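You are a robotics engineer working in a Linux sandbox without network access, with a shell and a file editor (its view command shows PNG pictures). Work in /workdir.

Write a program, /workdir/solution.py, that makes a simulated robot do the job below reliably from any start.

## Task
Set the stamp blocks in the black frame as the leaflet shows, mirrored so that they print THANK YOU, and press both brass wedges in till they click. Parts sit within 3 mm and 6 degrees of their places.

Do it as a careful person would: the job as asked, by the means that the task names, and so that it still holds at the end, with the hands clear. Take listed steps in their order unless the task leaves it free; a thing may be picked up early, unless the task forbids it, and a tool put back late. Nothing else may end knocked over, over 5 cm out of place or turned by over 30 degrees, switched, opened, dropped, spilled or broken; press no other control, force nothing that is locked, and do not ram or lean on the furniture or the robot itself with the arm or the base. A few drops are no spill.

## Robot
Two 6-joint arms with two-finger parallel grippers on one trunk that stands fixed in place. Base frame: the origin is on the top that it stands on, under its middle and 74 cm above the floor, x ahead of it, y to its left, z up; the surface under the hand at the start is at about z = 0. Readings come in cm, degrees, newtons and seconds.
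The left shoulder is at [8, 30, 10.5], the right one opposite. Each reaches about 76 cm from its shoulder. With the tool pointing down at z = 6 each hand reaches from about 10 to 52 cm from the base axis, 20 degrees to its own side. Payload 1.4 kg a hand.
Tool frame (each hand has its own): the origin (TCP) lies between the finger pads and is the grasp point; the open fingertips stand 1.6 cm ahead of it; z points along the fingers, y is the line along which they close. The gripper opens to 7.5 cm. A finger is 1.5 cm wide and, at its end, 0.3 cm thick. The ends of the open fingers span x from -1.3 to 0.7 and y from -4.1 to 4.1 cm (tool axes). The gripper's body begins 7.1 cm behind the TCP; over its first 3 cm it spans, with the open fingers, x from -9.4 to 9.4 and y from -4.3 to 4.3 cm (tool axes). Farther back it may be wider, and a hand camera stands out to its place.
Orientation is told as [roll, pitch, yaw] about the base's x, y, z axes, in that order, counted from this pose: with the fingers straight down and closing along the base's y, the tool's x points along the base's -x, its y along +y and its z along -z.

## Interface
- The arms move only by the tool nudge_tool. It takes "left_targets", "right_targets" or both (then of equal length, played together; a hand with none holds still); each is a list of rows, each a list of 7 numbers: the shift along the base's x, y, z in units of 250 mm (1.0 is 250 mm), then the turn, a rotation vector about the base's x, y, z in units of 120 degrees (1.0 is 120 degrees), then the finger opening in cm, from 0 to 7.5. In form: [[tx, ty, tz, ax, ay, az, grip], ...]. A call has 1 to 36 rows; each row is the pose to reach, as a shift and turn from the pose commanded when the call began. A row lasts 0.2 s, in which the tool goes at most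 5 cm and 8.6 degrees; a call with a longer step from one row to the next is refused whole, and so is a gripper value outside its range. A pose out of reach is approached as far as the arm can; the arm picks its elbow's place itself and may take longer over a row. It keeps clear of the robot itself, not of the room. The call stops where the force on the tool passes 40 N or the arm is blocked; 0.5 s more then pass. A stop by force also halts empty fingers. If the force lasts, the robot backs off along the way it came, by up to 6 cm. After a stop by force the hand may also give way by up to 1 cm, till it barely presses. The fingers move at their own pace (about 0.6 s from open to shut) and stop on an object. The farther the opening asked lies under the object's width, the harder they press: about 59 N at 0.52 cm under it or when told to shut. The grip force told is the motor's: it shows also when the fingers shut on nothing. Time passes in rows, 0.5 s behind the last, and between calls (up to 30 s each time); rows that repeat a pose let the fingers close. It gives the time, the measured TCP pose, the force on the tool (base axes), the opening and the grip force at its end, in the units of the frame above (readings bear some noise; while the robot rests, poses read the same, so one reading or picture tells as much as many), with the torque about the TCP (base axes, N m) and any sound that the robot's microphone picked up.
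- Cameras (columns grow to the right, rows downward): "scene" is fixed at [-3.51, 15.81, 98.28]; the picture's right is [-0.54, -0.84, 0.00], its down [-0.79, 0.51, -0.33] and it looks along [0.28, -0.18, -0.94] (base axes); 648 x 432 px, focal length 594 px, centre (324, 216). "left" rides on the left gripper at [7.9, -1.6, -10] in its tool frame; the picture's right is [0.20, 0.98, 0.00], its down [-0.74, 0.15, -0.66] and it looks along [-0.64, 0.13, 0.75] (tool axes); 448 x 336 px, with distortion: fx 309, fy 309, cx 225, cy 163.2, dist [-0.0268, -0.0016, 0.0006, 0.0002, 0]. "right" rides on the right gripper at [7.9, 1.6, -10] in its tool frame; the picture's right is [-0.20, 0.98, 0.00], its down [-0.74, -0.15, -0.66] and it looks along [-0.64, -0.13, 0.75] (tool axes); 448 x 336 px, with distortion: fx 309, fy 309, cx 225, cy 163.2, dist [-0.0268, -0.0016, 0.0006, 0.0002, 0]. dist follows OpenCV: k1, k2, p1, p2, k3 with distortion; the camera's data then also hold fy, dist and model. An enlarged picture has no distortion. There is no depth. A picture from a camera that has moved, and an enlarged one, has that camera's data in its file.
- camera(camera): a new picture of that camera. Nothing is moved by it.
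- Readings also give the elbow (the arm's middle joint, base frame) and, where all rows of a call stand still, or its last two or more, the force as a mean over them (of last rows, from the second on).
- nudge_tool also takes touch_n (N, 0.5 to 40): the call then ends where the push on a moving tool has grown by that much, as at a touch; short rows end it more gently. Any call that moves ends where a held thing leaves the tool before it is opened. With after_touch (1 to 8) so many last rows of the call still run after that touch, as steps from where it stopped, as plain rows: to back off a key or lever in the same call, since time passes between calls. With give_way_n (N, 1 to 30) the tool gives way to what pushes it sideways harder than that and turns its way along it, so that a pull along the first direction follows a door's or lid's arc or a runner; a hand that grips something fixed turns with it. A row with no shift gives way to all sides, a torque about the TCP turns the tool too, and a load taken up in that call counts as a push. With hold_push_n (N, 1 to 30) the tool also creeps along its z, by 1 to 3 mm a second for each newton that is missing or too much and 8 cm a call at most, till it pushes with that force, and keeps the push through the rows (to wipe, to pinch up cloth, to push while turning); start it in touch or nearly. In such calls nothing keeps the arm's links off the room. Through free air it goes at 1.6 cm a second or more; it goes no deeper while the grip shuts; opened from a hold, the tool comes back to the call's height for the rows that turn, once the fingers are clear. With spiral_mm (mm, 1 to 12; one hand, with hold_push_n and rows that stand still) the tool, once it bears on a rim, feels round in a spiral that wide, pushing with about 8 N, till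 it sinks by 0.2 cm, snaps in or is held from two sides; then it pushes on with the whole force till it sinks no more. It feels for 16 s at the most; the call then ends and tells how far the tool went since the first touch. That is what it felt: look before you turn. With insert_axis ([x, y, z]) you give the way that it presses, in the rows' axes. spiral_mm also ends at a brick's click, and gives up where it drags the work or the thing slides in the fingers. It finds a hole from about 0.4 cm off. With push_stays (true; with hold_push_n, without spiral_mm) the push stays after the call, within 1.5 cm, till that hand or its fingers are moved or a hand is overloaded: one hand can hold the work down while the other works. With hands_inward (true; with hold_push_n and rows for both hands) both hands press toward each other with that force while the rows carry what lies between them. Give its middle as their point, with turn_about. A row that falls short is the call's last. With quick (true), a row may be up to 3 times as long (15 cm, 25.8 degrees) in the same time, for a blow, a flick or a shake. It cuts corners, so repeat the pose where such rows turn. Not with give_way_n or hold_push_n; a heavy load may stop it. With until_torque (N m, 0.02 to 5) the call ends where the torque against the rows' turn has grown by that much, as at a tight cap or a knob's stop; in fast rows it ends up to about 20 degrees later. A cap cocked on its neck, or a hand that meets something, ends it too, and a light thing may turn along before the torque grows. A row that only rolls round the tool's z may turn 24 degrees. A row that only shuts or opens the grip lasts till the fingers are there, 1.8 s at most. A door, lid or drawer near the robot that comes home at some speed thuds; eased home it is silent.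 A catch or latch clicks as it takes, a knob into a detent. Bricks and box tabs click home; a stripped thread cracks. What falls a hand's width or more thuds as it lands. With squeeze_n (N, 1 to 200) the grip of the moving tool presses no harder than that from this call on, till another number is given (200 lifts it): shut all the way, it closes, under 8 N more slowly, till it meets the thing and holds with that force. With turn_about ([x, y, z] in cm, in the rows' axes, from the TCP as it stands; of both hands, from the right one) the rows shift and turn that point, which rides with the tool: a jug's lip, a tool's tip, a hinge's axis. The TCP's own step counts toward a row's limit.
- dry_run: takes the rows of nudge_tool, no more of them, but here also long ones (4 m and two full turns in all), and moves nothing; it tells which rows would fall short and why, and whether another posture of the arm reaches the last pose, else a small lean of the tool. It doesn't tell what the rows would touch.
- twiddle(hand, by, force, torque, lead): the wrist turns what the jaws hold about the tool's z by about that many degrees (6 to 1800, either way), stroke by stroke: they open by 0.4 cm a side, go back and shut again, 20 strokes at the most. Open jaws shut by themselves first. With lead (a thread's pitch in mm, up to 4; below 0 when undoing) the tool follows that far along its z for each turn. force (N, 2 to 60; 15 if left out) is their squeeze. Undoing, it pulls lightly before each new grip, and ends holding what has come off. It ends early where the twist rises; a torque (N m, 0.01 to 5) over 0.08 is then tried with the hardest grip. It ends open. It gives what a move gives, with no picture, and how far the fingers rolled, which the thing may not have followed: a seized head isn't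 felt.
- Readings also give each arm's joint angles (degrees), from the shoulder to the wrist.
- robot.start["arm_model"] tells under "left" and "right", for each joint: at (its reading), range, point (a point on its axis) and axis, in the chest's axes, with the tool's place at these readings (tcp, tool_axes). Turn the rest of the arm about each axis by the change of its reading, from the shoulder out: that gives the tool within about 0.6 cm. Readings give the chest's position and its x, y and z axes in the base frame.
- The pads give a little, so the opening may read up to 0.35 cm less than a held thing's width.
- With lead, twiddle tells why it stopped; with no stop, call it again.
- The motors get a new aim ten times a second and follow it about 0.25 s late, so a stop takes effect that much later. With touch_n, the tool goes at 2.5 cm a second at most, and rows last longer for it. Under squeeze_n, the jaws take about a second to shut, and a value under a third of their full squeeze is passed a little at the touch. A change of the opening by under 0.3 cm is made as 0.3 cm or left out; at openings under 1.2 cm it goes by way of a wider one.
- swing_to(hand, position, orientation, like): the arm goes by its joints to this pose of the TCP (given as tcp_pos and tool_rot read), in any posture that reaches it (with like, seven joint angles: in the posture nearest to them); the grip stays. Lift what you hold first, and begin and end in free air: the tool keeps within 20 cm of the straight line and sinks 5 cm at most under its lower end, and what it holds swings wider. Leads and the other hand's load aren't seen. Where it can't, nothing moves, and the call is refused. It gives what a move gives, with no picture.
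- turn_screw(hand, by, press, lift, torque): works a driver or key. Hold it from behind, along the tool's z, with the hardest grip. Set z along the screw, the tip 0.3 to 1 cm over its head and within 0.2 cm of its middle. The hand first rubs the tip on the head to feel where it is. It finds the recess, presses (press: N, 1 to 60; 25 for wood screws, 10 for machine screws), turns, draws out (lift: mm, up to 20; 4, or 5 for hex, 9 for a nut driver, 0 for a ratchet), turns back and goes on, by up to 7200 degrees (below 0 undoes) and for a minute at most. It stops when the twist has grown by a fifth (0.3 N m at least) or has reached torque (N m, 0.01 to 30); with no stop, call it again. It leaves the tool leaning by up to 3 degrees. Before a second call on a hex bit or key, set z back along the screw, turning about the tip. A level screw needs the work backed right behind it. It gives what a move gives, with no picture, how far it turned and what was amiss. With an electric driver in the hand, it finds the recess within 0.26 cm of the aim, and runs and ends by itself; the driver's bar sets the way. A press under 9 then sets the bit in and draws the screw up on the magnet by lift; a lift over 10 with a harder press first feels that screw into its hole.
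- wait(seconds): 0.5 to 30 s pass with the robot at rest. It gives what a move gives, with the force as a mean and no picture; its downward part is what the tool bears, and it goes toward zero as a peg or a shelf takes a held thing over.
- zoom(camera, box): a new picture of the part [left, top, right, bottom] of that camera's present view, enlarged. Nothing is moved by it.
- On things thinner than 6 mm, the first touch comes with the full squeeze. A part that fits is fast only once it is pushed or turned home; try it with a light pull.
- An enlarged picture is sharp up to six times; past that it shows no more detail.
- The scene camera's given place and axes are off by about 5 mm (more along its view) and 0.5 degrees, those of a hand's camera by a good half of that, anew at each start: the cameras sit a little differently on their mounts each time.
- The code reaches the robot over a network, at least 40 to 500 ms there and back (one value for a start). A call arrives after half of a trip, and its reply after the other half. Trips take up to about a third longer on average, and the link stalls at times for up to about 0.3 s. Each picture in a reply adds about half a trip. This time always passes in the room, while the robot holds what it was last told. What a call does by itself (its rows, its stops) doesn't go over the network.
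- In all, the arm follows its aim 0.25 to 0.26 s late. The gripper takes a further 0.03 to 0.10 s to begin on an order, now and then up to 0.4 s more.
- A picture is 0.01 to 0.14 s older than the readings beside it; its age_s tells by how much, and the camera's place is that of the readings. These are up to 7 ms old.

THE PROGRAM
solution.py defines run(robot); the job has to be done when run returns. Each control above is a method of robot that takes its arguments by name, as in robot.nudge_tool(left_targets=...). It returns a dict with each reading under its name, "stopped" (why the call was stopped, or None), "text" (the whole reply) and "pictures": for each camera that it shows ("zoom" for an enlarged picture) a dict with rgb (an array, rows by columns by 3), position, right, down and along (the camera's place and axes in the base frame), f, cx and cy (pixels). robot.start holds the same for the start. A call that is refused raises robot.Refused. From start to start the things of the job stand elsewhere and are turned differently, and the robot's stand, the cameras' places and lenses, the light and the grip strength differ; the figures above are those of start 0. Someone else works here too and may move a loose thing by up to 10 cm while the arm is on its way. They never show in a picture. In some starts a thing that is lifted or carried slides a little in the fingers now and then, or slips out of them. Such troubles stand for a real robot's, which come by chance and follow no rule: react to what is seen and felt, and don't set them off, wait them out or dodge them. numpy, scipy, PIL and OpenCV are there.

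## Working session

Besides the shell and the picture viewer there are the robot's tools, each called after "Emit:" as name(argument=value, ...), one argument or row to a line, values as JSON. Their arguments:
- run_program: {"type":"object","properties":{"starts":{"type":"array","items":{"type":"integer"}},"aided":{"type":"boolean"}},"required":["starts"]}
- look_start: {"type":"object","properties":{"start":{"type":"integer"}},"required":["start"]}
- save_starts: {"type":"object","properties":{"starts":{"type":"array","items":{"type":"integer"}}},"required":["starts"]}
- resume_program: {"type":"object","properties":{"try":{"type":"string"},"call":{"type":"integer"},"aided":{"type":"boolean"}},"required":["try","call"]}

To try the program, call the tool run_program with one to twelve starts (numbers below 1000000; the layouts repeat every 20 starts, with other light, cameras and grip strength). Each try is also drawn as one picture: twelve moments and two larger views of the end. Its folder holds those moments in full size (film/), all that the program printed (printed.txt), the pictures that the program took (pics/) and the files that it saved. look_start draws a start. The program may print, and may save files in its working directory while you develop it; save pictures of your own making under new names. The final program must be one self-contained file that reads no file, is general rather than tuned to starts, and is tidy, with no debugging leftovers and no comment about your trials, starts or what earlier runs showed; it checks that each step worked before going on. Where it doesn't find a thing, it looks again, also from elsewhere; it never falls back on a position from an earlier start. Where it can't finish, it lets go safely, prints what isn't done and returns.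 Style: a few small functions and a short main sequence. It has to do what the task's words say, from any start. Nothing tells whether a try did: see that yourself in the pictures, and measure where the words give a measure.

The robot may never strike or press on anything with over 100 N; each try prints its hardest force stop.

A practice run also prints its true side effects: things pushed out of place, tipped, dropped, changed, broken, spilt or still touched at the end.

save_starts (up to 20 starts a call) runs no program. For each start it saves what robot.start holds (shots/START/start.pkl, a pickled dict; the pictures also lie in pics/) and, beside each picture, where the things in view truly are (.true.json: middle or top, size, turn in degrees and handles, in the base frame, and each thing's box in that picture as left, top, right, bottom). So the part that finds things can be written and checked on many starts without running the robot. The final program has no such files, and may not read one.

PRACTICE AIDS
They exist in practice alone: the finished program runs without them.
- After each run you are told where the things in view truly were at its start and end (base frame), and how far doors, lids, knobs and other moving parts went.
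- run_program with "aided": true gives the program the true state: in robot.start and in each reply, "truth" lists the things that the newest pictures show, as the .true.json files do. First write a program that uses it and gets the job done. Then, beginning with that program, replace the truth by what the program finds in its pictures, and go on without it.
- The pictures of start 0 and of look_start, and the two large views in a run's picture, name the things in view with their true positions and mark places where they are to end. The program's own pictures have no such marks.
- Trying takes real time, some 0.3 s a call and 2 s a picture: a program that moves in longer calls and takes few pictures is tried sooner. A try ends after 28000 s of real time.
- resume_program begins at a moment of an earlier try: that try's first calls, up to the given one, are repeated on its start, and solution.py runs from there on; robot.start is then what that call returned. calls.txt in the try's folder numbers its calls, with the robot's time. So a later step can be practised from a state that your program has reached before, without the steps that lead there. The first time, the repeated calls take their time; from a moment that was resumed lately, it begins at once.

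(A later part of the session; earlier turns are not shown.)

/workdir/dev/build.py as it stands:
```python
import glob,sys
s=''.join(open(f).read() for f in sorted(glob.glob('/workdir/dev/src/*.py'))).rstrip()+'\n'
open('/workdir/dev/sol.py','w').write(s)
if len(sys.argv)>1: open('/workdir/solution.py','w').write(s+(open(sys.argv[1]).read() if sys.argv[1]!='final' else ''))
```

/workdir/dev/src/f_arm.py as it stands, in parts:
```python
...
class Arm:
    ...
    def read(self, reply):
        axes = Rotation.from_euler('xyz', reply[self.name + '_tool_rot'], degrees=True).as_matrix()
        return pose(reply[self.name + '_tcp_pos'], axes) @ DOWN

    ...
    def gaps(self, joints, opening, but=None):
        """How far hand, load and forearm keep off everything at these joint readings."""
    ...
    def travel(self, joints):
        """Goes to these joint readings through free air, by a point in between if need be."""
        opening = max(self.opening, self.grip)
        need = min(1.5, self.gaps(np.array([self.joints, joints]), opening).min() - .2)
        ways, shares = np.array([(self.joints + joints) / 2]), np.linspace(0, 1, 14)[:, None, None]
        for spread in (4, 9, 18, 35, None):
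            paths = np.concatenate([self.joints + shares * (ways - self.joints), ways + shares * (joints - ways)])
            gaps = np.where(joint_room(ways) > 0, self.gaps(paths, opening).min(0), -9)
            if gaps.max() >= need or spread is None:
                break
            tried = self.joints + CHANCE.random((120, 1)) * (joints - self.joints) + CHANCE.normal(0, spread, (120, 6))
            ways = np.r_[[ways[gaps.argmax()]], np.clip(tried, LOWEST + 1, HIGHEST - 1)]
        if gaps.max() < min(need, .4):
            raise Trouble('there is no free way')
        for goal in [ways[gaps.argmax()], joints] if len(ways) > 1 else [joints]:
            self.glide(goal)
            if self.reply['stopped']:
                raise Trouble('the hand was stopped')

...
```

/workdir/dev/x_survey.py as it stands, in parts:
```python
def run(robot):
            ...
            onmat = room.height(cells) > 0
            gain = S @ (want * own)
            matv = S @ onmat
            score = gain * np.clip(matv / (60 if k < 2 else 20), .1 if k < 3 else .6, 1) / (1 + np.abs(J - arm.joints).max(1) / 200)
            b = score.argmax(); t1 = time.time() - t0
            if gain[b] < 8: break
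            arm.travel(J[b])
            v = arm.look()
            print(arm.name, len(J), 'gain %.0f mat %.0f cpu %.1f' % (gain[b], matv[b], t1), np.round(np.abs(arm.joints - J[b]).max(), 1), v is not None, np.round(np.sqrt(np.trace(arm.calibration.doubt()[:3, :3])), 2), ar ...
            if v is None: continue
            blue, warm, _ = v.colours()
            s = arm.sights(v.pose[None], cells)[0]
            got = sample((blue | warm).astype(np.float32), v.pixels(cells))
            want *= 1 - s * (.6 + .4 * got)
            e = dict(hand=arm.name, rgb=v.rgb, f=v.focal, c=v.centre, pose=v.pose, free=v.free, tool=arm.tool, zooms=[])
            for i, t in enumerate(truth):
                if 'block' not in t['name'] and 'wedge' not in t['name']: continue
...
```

Emit:
run_program(
  starts=[1,2,3,4,5,6,7,8,9,10],
  aided=true,
)

```text
start 1: the program ran to its end; ended at 61 s after 66 calls; force stops 0; side effects: none; picture: runs/009_start1/film.png
truly, at the start (base frame, cm): letter block middle [39.6, 6.2, 1.9], turned 109.0 degrees; letter block middle [39.7, -19.7, 1.9], turned 135.0 degrees; letter block middle [46.0, 15.8, 1.3], turned 139.0 degrees; letter block middle [26.3, 20.5, 1.9], turned -53.0 degrees; letter block middle [31.8, 21.9, 1.9], turned 94.0 degrees; flower block middle [22.5, 14.0, 1.9], turned 8.0 degrees; letter block middle [42.0, -4.8, 1.9], turned 131.0 degrees; letter block middle [40.1, -24.3, 1.9], turned 131.0 degrees; letter block middle [31.6, 8.5, 1.9], turned 92.0 degrees; heart block middle [34.3, -20.6, 1.9], turned 125.0 degrees; brass wedge middle [45.4, 22.5, 1.0], turned -13.0 degrees; brass wedge middle [29.2, 14.9, 1.3], turned 54.0 degrees; stamp frame middle [31.0, -1.0, 1.7], turned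 -90.0 degrees; craft mat middle [32.5, -1.0, 0.3], turned -90.0 degrees; leaflet middle [61.4, -5.1, 13.3], turned -99.0 degrees
truly, at the end (base frame, cm): letter block middle [39.6, 6.2, 1.9], turned 109.0 degrees; letter block middle [39.7, -19.7, 1.9], turned 135.0 degrees; letter block middle [46.0, 15.8, 1.3], turned 139.0 degrees; letter block middle [26.3, 20.5, 1.9], turned -53.0 degrees; letter block middle [31.8, 21.9, 1.9], turned 94.0 degrees; flower block middle [22.5, 14.0, 1.9], turned 8.0 degrees; letter block middle [42.0, -4.8, 1.9], turned 131.0 degrees; letter block middle [40.1, -24.3, 1.9], turned 131.0 degrees; letter block middle [31.6, 8.5, 1.9], turned 92.0 degrees; heart block middle [34.3, -20.6, 1.9], turned 125.0 degrees; brass wedge middle [45.4, 22.5, 1.0], turned -13.0 degrees; brass wedge middle [29.2, 14.9, 1.3], turned 54.0 degrees; stamp frame middle [31.0, -1.0, 1.7], turned -90.0 degrees; craft mat middle [32.5, -1.0, 0.3], turned -90.0 degrees
left 423 gain 139 mat 60 cpu 0.1 0.8 True 0.08 5.9
left 513 gain 99 mat 76 cpu 0.1 0.4 True 0.06 8.7
left 510 gain 102 mat 38 cpu 0.1 1.1 True 0.33 13.4
left 556 gain 50 mat 31 cpu 0.1 1.2 True 0.1 17.9
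left 525 gain 39 mat 23 cpu 0.1 0.9 True 0.08 21.2
left 511 gain 27 mat 71 cpu 0.1 0.7 True 0.05 23.9
left 538 gain 16 mat 43 cpu 0.1 1.0 True 0.07 27.5
left 448 gain 20 mat 9 cpu 0.1 0.8 True 0.06 30.5
right 478 gain 173 mat 90 cpu 0.1 1.1 True 0.1 38.1
right 449 gain 95 mat 58 cpu 0.1 0.4 True 0.08 40.8
right 453 gain 56 mat 52 cpu 0.1 0.6 True 0.06 43.9
right 485 gain 33 mat 20 cpu 0.1 0.5 True 0.06 46.0
right 434 gain 29 mat 21 cpu 0.1 0.7 True 0.09 48.5
right 476 gain 17 mat 125 cpu 0.1 0.6 True 0.05 51.6
right 430 gain 23 mat 0 cpu 0.1 1.0 True 0.15 55.1
right 459 gain 12 mat 19 cpu 0.1 0.7 True 0.13 57.1
left over 34.0 unseen [] 15

start 2: the program ran to its end; ended at 90 s after 72 calls; force stops 0; side effects: none; picture: runs/009_start2/film.png
truly, at the start (base frame, cm): letter block middle [34.8, 3.8, 1.9], turned 37.0 degrees; letter block middle [42.9, 20.1, 1.3], turned 135.0 degrees; letter block middle [43.2, 10.7, 1.3], turned -52.0 degrees; letter block middle [13.2, 24.6, 0.8], turned 157.0 degrees; letter block middle [24.8, 16.9, 1.9], turned -23.0 degrees; flower block middle [16.1, -13.1, 1.9], turned -89.0 degrees; letter block middle [29.6, 24.6, 1.9], turned 93.0 degrees; letter block middle [24.0, -9.1, 1.9], turned 175.0 degrees; brass wedge middle [14.6, 28.4, 0.9], turned 157.0 degrees; brass wedge middle [38.8, 28.6, 1.0], turned 90.0 degrees; leaflet middle [57.9, 8.4, 13.3], turned -84.0 degrees; craft mat middle [27.5, 4.0, 0.3], turned -90.0 degrees; stamp frame middle [26.0, 4.0, 1.7], turned -90.0 degrees
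truly, at the end (base frame, cm): letter block middle [34.8, 3.8, 1.9], turned 37.0 degrees; letter block middle [42.9, 20.1, 1.3], turned 135.0 degrees; letter block middle [43.2, 10.7, 1.3], turned -52.0 degrees; letter block middle [13.2, 24.6, 0.8], turned 157.0 degrees; letter block middle [24.8, 16.9, 1.9], turned -23.0 degrees; letter block middle [29.6, 24.6, 1.9], turned 93.0 degrees; letter block middle [32.7, -22.6, 1.0], turned -3.0 degrees; letter block middle [24.0, -9.1, 1.9], turned 175.0 degrees; brass wedge middle [14.6, 28.4, 0.9], turned 157.0 degrees; brass wedge middle [38.8, 28.6, 1.0], turned 90.0 degrees; stamp frame middle [26.0, 4.0, 1.7], turned -90.0 degrees; craft mat middle [27.5, 4.0, 0.3], turned -90.0 degrees; leaflet middle [57.9, 8.4, 13.3], turned -84.0 degrees
left 350 gain 136 mat 96 cpu 0.1 0.7 True 0.07 6.8
left 392 gain 110 mat 75 cpu 0.2 0.8 True 0.07 13.1
left 396 gain 91 mat 63 cpu 0.1 0.7 True 0.06 17.2
left 423 gain 67 mat 37 cpu 0.1 1.4 True 0.09 21.6
left 398 gain 37 mat 43 cpu 0.1 1.0 True 0.08 26.2
left 384 gain 22 mat 30 cpu 0.1 0.6 True 0.06 30.4
left 422 gain 21 mat 34 cpu 0.1 0.5 True 0.07 34.6
left 418 gain 15 mat 28 cpu 0.1 0.5 True 0.05 38.3
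left 401 gain 12 mat 77 cpu 0.1 0.6 True 0.05 42.4
left 430 gain 9 mat 27 cpu 0.1 0.5 True 0.05 47.0
left 380 gain 8 mat 133 cpu 0.1 0.7 True 0.05 51.0
right 418 gain 149 mat 60 cpu 0.1 0.8 True 0.12 58.1
right 409 gain 72 mat 94 cpu 0.1 0.6 True 0.08 60.5
right 390 gain 52 mat 20 cpu 0.1 0.7 True 0.09 64.5
right 409 gain 60 mat 17 cpu 0.1 0.4 True 0.08 67.2
right 408 gain 24 mat 21 cpu 0.1 1.1 True 0.09 69.6
right 378 gain 22 mat 23 cpu 0.1 1.2 True 0.08 72.6
right 398 gain 11 mat 31 cpu 0.1 1.2 True 0.07 75.4
right 388 gain 16 mat 16 cpu 0.1 0.5 True 0.09 80.2
right 387 gain 12 mat 25 cpu 0.1 1.3 True 0.08 84.4
right 404 gain 11 mat 1 cpu 0.1 0.6 True 0.1 87.2
left over 28.0 unseen [] 13

start 3: the program ran to its end; ended at 96 s after 69 calls; force stops 0; side effects: none; picture: runs/009_start3/film.png
truly, at the start (base frame, cm): letter block middle [37.2, 8.7, 1.9], turned -63.0 degrees; letter block middle [35.0, -1.0, 1.9], turned 116.0 degrees; letter block middle [38.5, 23.9, 1.9], turned -89.0 degrees; letter block middle [18.0, -6.0, 1.9], turned 35.0 degrees; letter block middle [33.9, 26.9, 1.9], turned 22.0 degrees; flower block middle [25.9, -13.7, 1.9], turned 106.0 degrees; letter block middle [32.9, -7.7, 1.9], turned -47.0 degrees; letter block middle [23.8, -4.8, 1.9], turned 10.0 degrees; heart block middle [22.2, -12.8, 1.9], turned 97.0 degrees; brass wedge middle [16.9, 15.9, 1.3], turned 99.0 degrees; brass wedge middle [20.2, 12.5, 1.3], turned -88.0 degrees; leaflet middle [58.4, 8.3, 13.3], turned -79.0 degrees; craft mat middle [27.5, 4.0, 0.3], turned -90.0 degrees; stamp frame middle [26.0, 4.0, 1.7], turned -90.0 degrees
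truly, at the end (base frame, cm): letter block middle [37.2, 8.7, 1.9], turned -63.0 degrees; letter block middle [35.0, -1.0, 1.9], turned 116.0 degrees; letter block middle [38.5, 23.9, 1.9], turned -89.0 degrees; letter block middle [18.0, -6.0, 1.9], turned 35.0 degrees; letter block middle [33.9, 26.9, 1.9], turned 22.0 degrees; flower block middle [25.9, -13.7, 1.9], turned 106.0 degrees; letter block middle [32.9, -7.7, 1.9], turned -47.0 degrees; letter block middle [23.8, -4.8, 1.9], turned 10.0 degrees; letter block middle [25.4, -19.7, 1.9], turned 16.0 degrees; heart block middle [22.2, -12.8, 1.9], turned 97.0 degrees; brass wedge middle [16.9, 15.9, 1.3], turned 99.0 degrees; brass wedge middle [20.2, 12.5, 1.3], turned -88.0 degrees; stamp frame middle [26.0, 4.0, 1.7], turned -90.0 degrees; craft mat middle [27.5, 4.0, 0.3], turned -90.0 degrees; leaflet middle [58.4, 8.3, 13.3], turned -79.0 degrees
left 362 gain 147 mat 95 cpu 0.1 0.8 True 0.07 7.6
left 438 gain 99 mat 67 cpu 0.1 0.4 True 0.09 13.4
left 432 gain 91 mat 51 cpu 0.1 0.4 True 0.08 18.4
left 422 gain 52 mat 46 cpu 0.1 0.8 True 0.09 22.3
left 436 gain 44 mat 49 cpu 0.1 1.2 True 0.08 27.1
left 441 gain 34 mat 47 cpu 0.1 1.5 True 0.07 31.8
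left 450 gain 24 mat 24 cpu 0.1 0.9 True 0.06 36.8
left 436 gain 18 mat 23 cpu 0.1 0.9 True 0.06 39.5
left 456 gain 10 mat 26 cpu 0.1 1.1 True 0.06 42.9
left 481 gain 9 mat 82 cpu 0.1 1.0 True 0.05 48.6
right 407 gain 134 mat 81 cpu 0.1 0.6 True 0.07 55.9
right 439 gain 60 mat 66 cpu 0.1 1.1 True 0.07 62.1
right 391 gain 74 mat 23 cpu 0.1 1.2 True 0.11 68.6
right 431 gain 35 mat 21 cpu 0.1 1.4 True 0.12 73.3
right 409 gain 32 mat 69 cpu 0.1 1.8 True 0.06 79.0
right 419 gain 24 mat 35 cpu 0.1 0.6 True 0.06 83.7
right 427 gain 15 mat 55 cpu 0.1 0.8 True 0.06 87.0
right 402 gain 13 mat 19 cpu 0.1 0.3 True 0.08 90.9
left over 44.0 unseen [] 14

start 4: the program ran to its end; ended at 68 s after 74 calls; force stops 0; side effects: none; picture: runs/009_start4/film.png
truly, at the start (base frame, cm): letter block middle [41.2, -13.1, 1.9], turned 42.0 degrees; letter block middle [47.2, -13.0, 1.0], turned 80.0 degrees; letter block middle [42.5, 8.7, 1.9], turned 45.0 degrees; letter block middle [27.1, 10.9, 1.9], turned 62.0 degrees; letter block middle [23.4, -2.5, 1.9], turned -93.0 degrees; flower block middle [25.9, 4.1, 1.9], turned -41.0 degrees; letter block middle [47.9, 4.0, 1.3], turned -53.0 degrees; letter block middle [26.4, -20.5, 1.9], turned -141.0 degrees; letter block middle [40.2, -32.2, 1.0], turned 168.0 degrees; heart block middle [32.9, 4.9, 1.9], turned -153.0 degrees; brass wedge middle [21.9, 8.3, 1.3], turned -13.0 degrees; brass wedge middle [39.4, 19.2, 0.9], turned 30.0 degrees; stamp frame middle [31.0, -6.0, 1.7], turned -90.0 degrees; craft mat middle [32.5, -6.0, 0.3], turned -90.0 degrees; leaflet middle [63.7, -1.9, 13.3], turned -88.0 degrees
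truly, at the end (base frame, cm): letter block middle [41.2, -13.1, 1.9], turned 42.0 degrees; letter block middle [47.2, -13.0, 1.0], turned 80.0 degrees; letter block middle [42.5, 8.7, 1.9], turned 45.0 degrees; letter block middle [27.1, 10.9, 1.9], turned 62.0 degrees; letter block middle [23.4, -2.5, 1.9], turned -93.0 degrees; flower block middle [25.9, 4.1, 1.9], turned -41.0 degrees; letter block middle [47.9, 4.0, 1.3], turned -53.0 degrees; letter block middle [26.4, -20.5, 1.9], turned -141.0 degrees; letter block middle [40.2, -32.2, 1.0], turned 168.0 degrees; heart block middle [32.9, 4.9, 1.9], turned -153.0 degrees; brass wedge middle [21.9, 8.3, 1.3], turned -13.0 degrees; brass wedge middle [39.4, 19.2, 0.9], turned 30.0 degrees; stamp frame middle [31.0, -6.0, 1.7], turned -90.0 degrees; craft mat middle [32.5, -6.0, 0.3], turned -90.0 degrees
left 423 gain 146 mat 61 cpu 0.1 0.8 True 0.09 6.7
left 473 gain 86 mat 68 cpu 0.1 0.8 True 0.09 11.1
left 515 gain 73 mat 52 cpu 0.1 1.1 True 0.07 15.0
left 517 gain 53 mat 23 cpu 0.1 0.4 True 0.09 19.6
left 491 gain 33 mat 24 cpu 0.1 0.4 True 0.09 21.8
left 506 gain 29 mat 21 cpu 0.1 0.8 True 0.06 24.0
left 535 gain 32 mat 26 cpu 0.1 0.6 True 0.15 26.4
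left 525 gain 18 mat 38 cpu 0.1 0.6 True 0.07 28.2
left 532 gain 20 mat 18 cpu 0.1 0.9 True 0.11 30.4
left 519 gain 8 mat 27 cpu 0.1 0.8 True 0.13 32.5
left 458 gain 12 mat 20 cpu 0.1 1.1 True 0.06 35.7
right 483 gain 165 mat 126 cpu 0.1 1.1 True 0.08 41.5
right 568 gain 71 mat 70 cpu 0.1 0.6 True 0.07 43.8
right 497 gain 66 mat 77 cpu 0.1 0.7 True 0.06 45.8
right 538 gain 58 mat 31 cpu 0.1 0.9 True 0.08 48.5
right 562 gain 22 mat 104 cpu 0.1 0.6 True 0.05 50.9
right 500 gain 28 mat 77 cpu 0.1 0.4 True 0.09 54.6
right 540 gain 18 mat 36 cpu 0.1 0.7 True 0.07 57.8
right 507 gain 12 mat 33 cpu 0.1 0.6 True 0.05 64.9
left over 41.0 unseen ['letter block'] 15

start 5: the program ran to its end; ended at 68 s after 76 calls; force stops 0; side effects: none; picture: runs/009_start5/film.png
truly, at the start (base frame, cm): letter block middle [41.6, -18.6, 1.3], turned 87.0 degrees; letter block middle [38.6, -4.2, 1.9], turned 6.0 degrees; letter block middle [35.5, 1.9, 1.9], turned 166.0 degrees; letter block middle [18.8, -8.8, 1.9], turned -99.0 degrees; letter block middle [36.3, 20.1, 1.0], turned -19.0 degrees; flower block middle [15.6, 10.9, 1.9], turned 103.0 degrees; letter block middle [34.3, -2.0, 1.9], turned 129.0 degrees; letter block middle [28.2, 10.5, 1.9], turned 130.0 degrees; letter block middle [26.4, -24.4, 1.9], turned 110.0 degrees; heart block middle [38.2, -28.8, 1.9], turned 77.0 degrees; brass wedge middle [16.3, 5.5, 1.3], turned -144.0 degrees; brass wedge middle [26.0, 18.5, 1.1], turned 112.0 degrees; leaflet middle [56.6, -6.0, 13.3], turned -94.0 degrees; craft mat middle [27.5, -6.0, 0.3], turned -90.0 degrees; stamp frame middle [26.0, -6.0, 1.7], turned -90.0 degrees
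truly, at the end (base frame, cm): letter block middle [41.6, -18.6, 1.3], turned 87.0 degrees; letter block middle [38.6, -4.2, 1.9], turned 6.0 degrees; letter block middle [35.5, 1.9, 1.9], turned 166.0 degrees; letter block middle [18.8, -8.8, 1.9], turned -99.0 degrees; letter block middle [36.3, 20.1, 1.0], turned -19.0 degrees; flower block middle [15.6, 10.9, 1.9], turned 103.0 degrees; letter block middle [34.3, -2.0, 1.9], turned 129.0 degrees; letter block middle [28.2, 10.5, 1.9], turned 130.0 degrees; letter block middle [26.4, -24.4, 1.9], turned 110.0 degrees; heart block middle [38.2, -28.8, 1.9], turned 77.0 degrees; brass wedge middle [16.3, 5.5, 1.3], turned -144.0 degrees; brass wedge middle [26.0, 18.5, 1.1], turned 112.0 degrees; stamp frame middle [26.0, -6.0, 1.7], turned -90.0 degrees; craft mat middle [27.5, -6.0, 0.3], turned -90.0 degrees
left 366 gain 166 mat 82 cpu 0.1 0.8 True 0.1 9.8
left 453 gain 64 mat 85 cpu 0.1 0.4 True 0.08 12.2
left 443 gain 88 mat 15 cpu 0.1 0.8 True 0.16 14.7
left 415 gain 33 mat 82 cpu 0.1 0.6 True 0.07 16.8
left 410 gain 29 mat 26 cpu 0.1 0.7 True 0.07 20.0
left 392 gain 39 mat 0 cpu 0.1 0.4 True 0.18 22.9
left 455 gain 27 mat 23 cpu 0.1 0.8 True 0.31 26.1
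left 409 gain 14 mat 30 cpu 0.1 0.9 True 0.1 31.8
left 418 gain 9 mat 16 cpu 0.1 0.5 True 0.1 34.4
right 409 gain 135 mat 107 cpu 0.1 0.7 True 0.06 40.3
right 427 gain 90 mat 62 cpu 0.1 0.8 True 0.07 42.7
right 424 gain 52 mat 45 cpu 0.1 0.6 True 0.08 44.6
right 453 gain 49 mat 94 cpu 0.1 0.8 True 0.07 47.6
right 393 gain 33 mat 25 cpu 0.1 0.6 True 0.07 50.2
right 405 gain 17 mat 57 cpu 0.1 0.8 True 0.05 52.4
right 410 gain 20 mat 65 cpu 0.1 0.7 True 0.06 54.5
right 414 gain 15 mat 88 cpu 0.1 0.4 True 0.05 57.2
right 430 gain 15 mat 26 cpu 0.1 0.8 True 0.07 60.5
right 394 gain 10 mat 49 cpu 0.1 1.1 True 0.07 63.9
left over 32.0 unseen [] 15

start 6: the program crashed; ended at 0 s after 0 calls; force stops 0; side effects: none; picture: runs/009_start6/film.png
truly, at the start (base frame, cm): letter block middle [37.4, -12.0, 1.3], turned -106.0 degrees; letter block middle [32.2, 10.4, 1.9], turned 139.0 degrees; letter block middle [30.3, -2.6, 1.9], turned -24.0 degrees; letter block middle [20.3, 18.4, 1.9], turned 122.0 degrees; letter block middle [15.7, 22.7, 1.9], turned -129.0 degrees; flower block middle [7.9, -18.2, 1.0], turned 97.0 degrees; letter block middle [27.0, 7.8, 1.9], turned -102.0 degrees; letter block middle [16.7, -10.0, 1.9], turned -51.0 degrees; letter block middle [21.5, -24.1, 1.9], turned 169.0 degrees; heart block middle [31.9, -26.6, 0.8], turned 135.0 degrees; brass wedge middle [11.4, 20.1, 1.3], turned -142.0 degrees; brass wedge middle [15.0, 11.7, 1.3], turned -45.0 degrees; leaflet middle [52.8, -2.9, 13.3], turned -98.0 degrees; craft mat middle [22.5, -1.0, 0.3], turned -90.0 degrees; stamp frame middle [21.0, -1.0, 1.7], turned -90.0 degrees
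truly, at the end (base frame, cm): letter block middle [37.4, -12.0, 1.3], turned -106.0 degrees; letter block middle [32.2, 10.4, 1.9], turned 139.0 degrees; letter block middle [30.3, -2.6, 1.9], turned -24.0 degrees; letter block middle [20.3, 18.4, 1.9], turned 122.0 degrees; letter block middle [15.7, 22.7, 1.9], turned -129.0 degrees; flower block middle [7.9, -18.2, 1.0], turned 97.0 degrees; letter block middle [27.0, 7.8, 1.9], turned -102.0 degrees; letter block middle [16.7, -10.0, 1.9], turned -51.0 degrees; letter block middle [21.5, -24.1, 1.9], turned 169.0 degrees; heart block middle [31.9, -26.6, 0.8], turned 135.0 degrees; brass wedge middle [11.4, 20.1, 1.3], turned -142.0 degrees; brass wedge middle [15.0, 11.7, 1.3], turned -45.0 degrees; leaflet middle [52.8, -2.9, 13.3], turned -98.0 degrees; craft mat middle [22.5, -1.0, 0.3], turned -90.0 degrees; stamp frame middle [21.0, -1.0, 1.7], turned -90.0 degrees
Traceback (most recent call last):
  File "solution.py", line 586, in run
    for a in arms: a.park()
                   ~~~~~~^^
  File "solution.py", line 520, in park
    self.travel(joints)
    ~~~~~~~~~~~^^^^^^^^
  File "solution.py", line 511, in travel
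    raise Trouble('there is no free way')
<run_path>.Trouble: there is no free way

start 7: the program ran to its end; ended at 69 s after 71 calls; force stops 0; side effects: none; picture: runs/009_start7/film.png
truly, at the start (base frame, cm): letter block middle [46.9, -18.5, 1.3], turned 177.0 degrees; letter block middle [41.4, -15.2, 1.9], turned -136.0 degrees; letter block middle [42.9, 6.6, 1.9], turned 43.0 degrees; letter block middle [20.9, 18.5, 1.9], turned 156.0 degrees; letter block middle [32.8, 21.8, 1.9], turned -125.0 degrees; flower block middle [29.8, 14.3, 1.9], turned 69.0 degrees; letter block middle [40.1, 14.4, 1.9], turned -81.0 degrees; letter block middle [39.7, -26.3, 1.5], turned 10.0 degrees; letter block middle [27.1, 9.6, 1.9], turned 87.0 degrees; heart block middle [31.5, -9.7, 1.9], turned 2.0 degrees; brass wedge middle [44.5, 21.4, 1.3], turned -1.0 degrees; brass wedge middle [24.9, 21.3, 1.3], turned -145.0 degrees; leaflet middle [60.1, -7.8, 13.3], turned -87.0 degrees; stamp frame middle [31.0, -1.0, 1.7], turned -90.0 degrees; craft mat middle [32.5, -1.0, 0.3], turned -90.0 degrees
truly, at the end (base frame, cm): letter block middle [46.9, -18.5, 1.3], turned 177.0 degrees; letter block middle [41.4, -15.2, 1.9], turned -136.0 degrees; letter block middle [42.9, 6.6, 1.9], turned 43.0 degrees; letter block middle [20.9, 18.5, 1.9], turned 156.0 degrees; letter block middle [32.8, 21.8, 1.9], turned -125.0 degrees; flower block middle [29.8, 14.3, 1.9], turned 69.0 degrees; letter block middle [40.1, 14.4, 1.9], turned -81.0 degrees; letter block middle [39.7, -26.3, 1.5], turned 10.0 degrees; letter block middle [27.1, 9.6, 1.9], turned 87.0 degrees; heart block middle [31.5, -9.7, 1.9], turned 2.0 degrees; brass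 wedge middle [44.5, 21.4, 1.3], turned -1.0 degrees; brass wedge middle [24.9, 21.3, 1.3], turned -145.0 degrees; stamp frame middle [31.0, -1.0, 1.7], turned -90.0 degrees; craft mat middle [32.5, -1.0, 0.3], turned -90.0 degrees
left 420 gain 153 mat 76 cpu 0.1 1.1 True 0.07 6.6
left 475 gain 79 mat 72 cpu 0.1 1.0 True 0.06 10.3
left 502 gain 71 mat 44 cpu 0.1 0.6 True 0.08 13.8
left 533 gain 61 mat 25 cpu 0.1 0.7 True 0.08 17.1
left 487 gain 40 mat 81 cpu 0.1 0.6 True 0.05 20.7
left 478 gain 22 mat 82 cpu 0.1 0.5 True 0.06 23.1
left 525 gain 18 mat 19 cpu 0.1 1.0 True 0.09 27.0
left 520 gain 14 mat 23 cpu 0.1 0.9 True 0.06 29.8
left 528 gain 8 mat 92 cpu 0.1 0.5 True 0.05 31.9
left 523 gain 11 mat 25 cpu 0.1 1.6 True 0.06 35.0
right 496 gain 124 mat 77 cpu 0.1 0.6 True 0.07 39.3
right 540 gain 90 mat 71 cpu 0.1 0.8 True 0.09 45.6
right 464 gain 56 mat 21 cpu 0.1 0.7 True 0.22 48.8
right 499 gain 41 mat 22 cpu 0.1 0.5 True 0.12 51.1
right 502 gain 20 mat 68 cpu 0.1 0.9 True 0.07 54.9
right 514 gain 17 mat 49 cpu 0.1 0.5 True 0.07 57.9
right 483 gain 18 mat 45 cpu 0.1 0.9 True 0.06 61.5
right 471 gain 10 mat 45 cpu 0.1 0.7 True 0.06 63.9
left over 39.0 unseen [] 15

start 8: the program ran to its end; ended at 79 s after 72 calls; force stops 0; side effects: none; picture: runs/009_start8/film.png
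truly, at the start (base frame, cm): letter block middle [34.1, -9.0, 1.9], turned -162.0 degrees; letter block middle [36.8, -16.3, 1.9], turned 163.0 degrees; letter block middle [37.5, -20.0, 1.9], turned 86.0 degrees; letter block middle [29.1, 14.1, 1.9], turned -17.0 degrees; letter block middle [23.1, 14.2, 1.9], turned -87.0 degrees; flower block middle [25.2, -10.6, 1.9], turned -27.0 degrees; letter block middle [36.0, 14.6, 1.9], turned 62.0 degrees; letter block middle [18.6, -6.8, 1.9], turned -44.0 degrees; letter block middle [31.6, -26.6, 0.8], turned 141.0 degrees; heart block middle [27.1, 9.0, 1.9], turned -61.0 degrees; brass wedge middle [14.6, 10.5, 1.0], turned 180.0 degrees; leaflet middle [55.6, -10.7, 13.3], turned -78.0 degrees; craft mat middle [27.5, -1.0, 0.3], turned -90.0 degrees; stamp frame middle [26.0, -1.0, 1.7], turned -90.0 degrees
truly, at the end (base frame, cm): letter block middle [34.1, -9.0, 1.9], turned -162.0 degrees; letter block middle [36.8, -16.3, 1.9], turned 163.0 degrees; letter block middle [37.5, -20.0, 1.9], turned 86.0 degrees; letter block middle [23.1, 14.2, 1.9], turned -87.0 degrees; flower block middle [25.2, -10.6, 1.9], turned -27.0 degrees; letter block middle [18.6, -6.8, 1.9], turned -44.0 degrees; letter block middle [31.6, -26.6, 0.8], turned 141.0 degrees; heart block middle [27.1, 9.0, 1.9], turned -61.0 degrees; brass wedge middle [14.6, 10.5, 1.0], turned 180.0 degrees; stamp frame middle [26.0, -1.0, 1.7], turned -90.0 degrees; craft mat middle [27.5, -1.0, 0.3], turned -90.0 degrees; leaflet middle [55.6, -10.7, 13.3], turned -78.0 degrees
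left 356 gain 150 mat 77 cpu 0.1 0.6 True 0.07 6.6
left 365 gain 101 mat 64 cpu 0.1 0.6 True 0.08 10.6
left 373 gain 81 mat 38 cpu 0.1 0.7 True 0.08 14.5
left 399 gain 52 mat 25 cpu 0.1 0.6 True 0.06 17.2
left 372 gain 29 mat 20 cpu 0.1 0.8 True 0.07 19.8
left 351 gain 30 mat 135 cpu 0.1 0.6 True 0.05 22.8
left 403 gain 22 mat 27 cpu 0.1 0.7 True 0.06 26.7
left 396 gain 15 mat 31 cpu 0.1 0.9 True 0.05 29.7
left 364 gain 10 mat 31 cpu 0.1 1.1 True 0.06 34.3
left 408 gain 8 mat 59 cpu 0.1 1.0 True 0.06 38.1
right 419 gain 103 mat 59 cpu 0.1 0.6 True 0.08 44.1
right 404 gain 89 mat 81 cpu 0.1 0.3 True 0.1 49.9
right 368 gain 55 mat 22 cpu 0.1 0.8 True 0.08 54.4
right 371 gain 46 mat 27 cpu 0.1 0.8 True 0.09 61.5
right 366 gain 16 mat 46 cpu 0.1 0.9 True 0.08 65.1
right 382 gain 18 mat 52 cpu 0.1 0.9 True 0.05 68.3
right 377 gain 12 mat 19 cpu 0.1 1.3 True 0.06 72.2
right 334 gain 9 mat 83 cpu 0.1 0.9 True 0.05 75.3
left over 36.0 unseen [] 14

start 9: the program ran to its end; ended at 77 s after 77 calls; force stops 0; side effects: none; picture: runs/009_start9/film.png
truly, at the start (base frame, cm): letter block middle [45.4, 22.3, 1.3], turned -3.0 degrees; letter block middle [38.7, -0.3, 1.9], turned -179.0 degrees; letter block middle [46.1, -4.5, 1.0], turned 111.0 degrees; letter block middle [25.3, 13.3, 1.9], turned 171.0 degrees; letter block middle [21.3, 25.2, 1.9], turned 76.0 degrees; flower block middle [36.7, -18.8, 1.9], turned -52.0 degrees; letter block middle [41.8, 3.7, 1.9], turned -57.0 degrees; letter block middle [30.2, 16.5, 1.9], turned 62.0 degrees; letter block middle [26.3, -11.1, 1.9], turned -30.0 degrees; brass wedge middle [23.4, 2.6, 1.3], turned 109.0 degrees; brass wedge middle [26.7, 29.4, 0.8], turned 74.0 degrees; craft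 mat middle [32.5, 4.0, 0.3], turned -90.0 degrees; stamp frame middle [31.0, 4.0, 1.7], turned -90.0 degrees; leaflet middle [61.5, -2.8, 13.3], turned -99.0 degrees
truly, at the end (base frame, cm): letter block middle [45.4, 22.3, 1.3], turned -3.0 degrees; letter block middle [38.7, -0.3, 1.9], turned -179.0 degrees; letter block middle [46.1, -4.5, 1.0], turned 111.0 degrees; letter block middle [25.3, 13.3, 1.9], turned 171.0 degrees; letter block middle [21.3, 25.2, 1.9], turned 76.0 degrees; flower block middle [36.7, -18.8, 1.9], turned -52.0 degrees; letter block middle [41.8, 3.7, 1.9], turned -57.0 degrees; letter block middle [30.2, 16.5, 1.9], turned 62.0 degrees; letter block middle [26.3, -11.1, 1.9], turned -30.0 degrees; heart block middle [32.7, -17.8, 1.9], turned -153.0 degrees; brass wedge middle [23.4, 2.6, 1.3], turned 109.0 degrees; brass wedge middle [26.7, 29.4, 0.8], turned 74.0 degrees; stamp frame middle [31.0, 4.0, 1.7], turned -90.0 degrees; craft mat middle [32.5, 4.0, 0.3], turned -90.0 degrees
left 407 gain 152 mat 109 cpu 0.1 0.9 True 0.07 6.5
left 441 gain 105 mat 116 cpu 0.1 1.3 True 0.06 9.0
left 461 gain 76 mat 69 cpu 0.1 1.1 True 0.06 12.1
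left 475 gain 59 mat 37 cpu 0.1 1.0 True 0.07 15.7
left 439 gain 42 mat 25 cpu 0.1 0.6 True 0.09 19.1
left 423 gain 36 mat 41 cpu 0.1 0.9 True 0.05 22.6
left 454 gain 27 mat 27 cpu 0.1 1.5 True 0.06 25.5
left 461 gain 22 mat 119 cpu 0.1 1.4 True 0.04 28.2
left 421 gain 15 mat 28 cpu 0.1 0.6 True 0.07 32.5
left 455 gain 9 mat 46 cpu 0.1 0.6 True 0.05 36.2
left 406 gain 9 mat 99 cpu 0.1 0.8 True 0.05 38.8
right 488 gain 147 mat 68 cpu 0.1 1.2 True 0.09 47.4
right 551 gain 74 mat 63 cpu 0.1 0.6 True 0.08 49.7
right 502 gain 58 mat 27 cpu 0.1 0.9 True 0.09 52.0
right 529 gain 36 mat 34 cpu 0.1 0.6 True 0.06 54.9
right 543 gain 29 mat 49 cpu 0.1 0.7 True 0.08 57.3
right 520 gain 32 mat 27 cpu 0.1 1.1 True 0.06 60.5
right 534 gain 13 mat 24 cpu 0.1 0.9 True 0.16 63.8
right 491 gain 15 mat 25 cpu 0.1 0.7 True 0.06 66.9
right 522 gain 13 mat 32 cpu 0.2 0.3 True 0.09 74.1
left over 36.0 unseen [] 14

start 10: the program ran to its end; ended at 65 s after 77 calls; force stops 0; side effects: none; picture: runs/009_start10/film.png
truly, at the start (base frame, cm): letter block middle [41.4, 9.8, 1.3], turned -45.0 degrees; letter block middle [37.6, -19.5, 1.9], turned 94.0 degrees; letter block middle [38.3, -9.2, 1.9], turned 6.0 degrees; letter block middle [23.8, 9.9, 1.9], turned -19.0 degrees; letter block middle [23.4, 18.9, 1.9], turned 116.0 degrees; flower block middle [13.7, -18.2, 0.8], turned 130.0 degrees; letter block middle [35.3, -0.1, 1.9], turned 179.0 degrees; letter block middle [34.7, -23.2, 1.9], turned 26.0 degrees; letter block middle [25.7, -27.8, 0.8], turned 83.0 degrees; heart block middle [18.8, -3.3, 1.9], turned 9.0 degrees; brass wedge middle [14.9, 22.3, 1.1], turned -151.0 degrees; brass wedge middle [28.2, 11.6, 1.3], turned -33.0 degrees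; leaflet middle [55.3, -2.4, 13.3], turned -93.0 degrees; craft mat middle [27.5, -1.0, 0.3], turned -90.0 degrees; stamp frame middle [26.0, -1.0, 1.7], turned -90.0 degrees
truly, at the end (base frame, cm): letter block middle [41.4, 9.8, 1.3], turned -45.0 degrees; letter block middle [37.6, -19.5, 1.9], turned 94.0 degrees; letter block middle [38.3, -9.2, 1.9], turned 6.0 degrees; letter block middle [23.8, 9.9, 1.9], turned -19.0 degrees; flower block middle [13.7, -18.2, 0.8], turned 130.0 degrees; letter block middle [35.3, -0.1, 1.9], turned 179.0 degrees; letter block middle [34.7, -23.2, 1.9], turned 26.0 degrees; letter block middle [25.7, -27.8, 0.8], turned 83.0 degrees; heart block middle [18.8, -3.3, 1.9], turned 9.0 degrees; brass wedge middle [14.9, 22.3, 1.1], turned -151.0 degrees; brass wedge middle [28.2, 11.6, 1.3], turned -33.0 degrees; stamp frame middle [26.0, -1.0, 1.7], turned -90.0 degrees; craft mat middle [27.5, -1.0, 0.3], turned -90.0 degrees
left 360 gain 150 mat 71 cpu 0.1 0.9 True 0.08 6.2
left 352 gain 96 mat 71 cpu 0.1 0.9 True 0.07 9.0
left 383 gain 82 mat 25 cpu 0.1 0.8 True 0.09 12.6
left 346 gain 50 mat 19 cpu 0.1 0.8 True 0.11 15.3
left 371 gain 50 mat 71 cpu 0.1 1.9 True 0.07 18.3
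left 350 gain 23 mat 105 cpu 0.1 1.1 True 0.06 20.8
left 398 gain 22 mat 26 cpu 0.1 0.4 True 0.06 23.9
left 391 gain 18 mat 31 cpu 0.1 1.1 True 0.05 26.4
left 365 gain 10 mat 21 cpu 0.1 0.6 True 0.05 28.3
left 390 gain 8 mat 29 cpu 0.1 1.3 True 0.06 31.4
left 345 gain 11 mat 3 cpu 0.1 0.9 True 0.09 34.5
right 423 gain 139 mat 101 cpu 0.1 0.7 True 0.08 39.6
right 466 gain 77 mat 64 cpu 0.1 0.4 True 0.08 41.6
right 406 gain 94 mat 61 cpu 0.1 1.0 True 0.09 44.1
right 409 gain 47 mat 35 cpu 0.1 0.9 True 0.09 46.6
right 430 gain 42 mat 24 cpu 0.1 0.8 True 0.09 50.4
right 440 gain 37 mat 54 cpu 0.1 1.3 True 0.08 53.9
right 429 gain 19 mat 40 cpu 0.1 1.0 True 0.06 56.4
right 406 gain 9 mat 99 cpu 0.1 1.0 True 0.06 58.9
right 399 gain 10 mat 35 cpu 0.1 1.4 True 0.06 61.2
left over 38.0 unseen [] 15
```

```bash
cd /workdir; python3 - <<'E'
p='dev/src/f_arm.py'; s=open(p).read()
s=s.replace("need = min(1.5, .8 * self.gaps(np.array([self.joints, joints]), opening).min())","need = min(1.5, self.gaps(np.array([self.joints, joints]), opening).min() - .2)")
open(p,'w').write(s)
p='dev/x_survey.py'; s=open(p).read()
s=s.replace("arm.reply['time_s'])","arm.reply['time_s'], file=open('dbg.txt','a'))")
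open(p,'w').write(s)
E
python3 dev/build.py dev/x_survey.py
```

```text
(no output)
```

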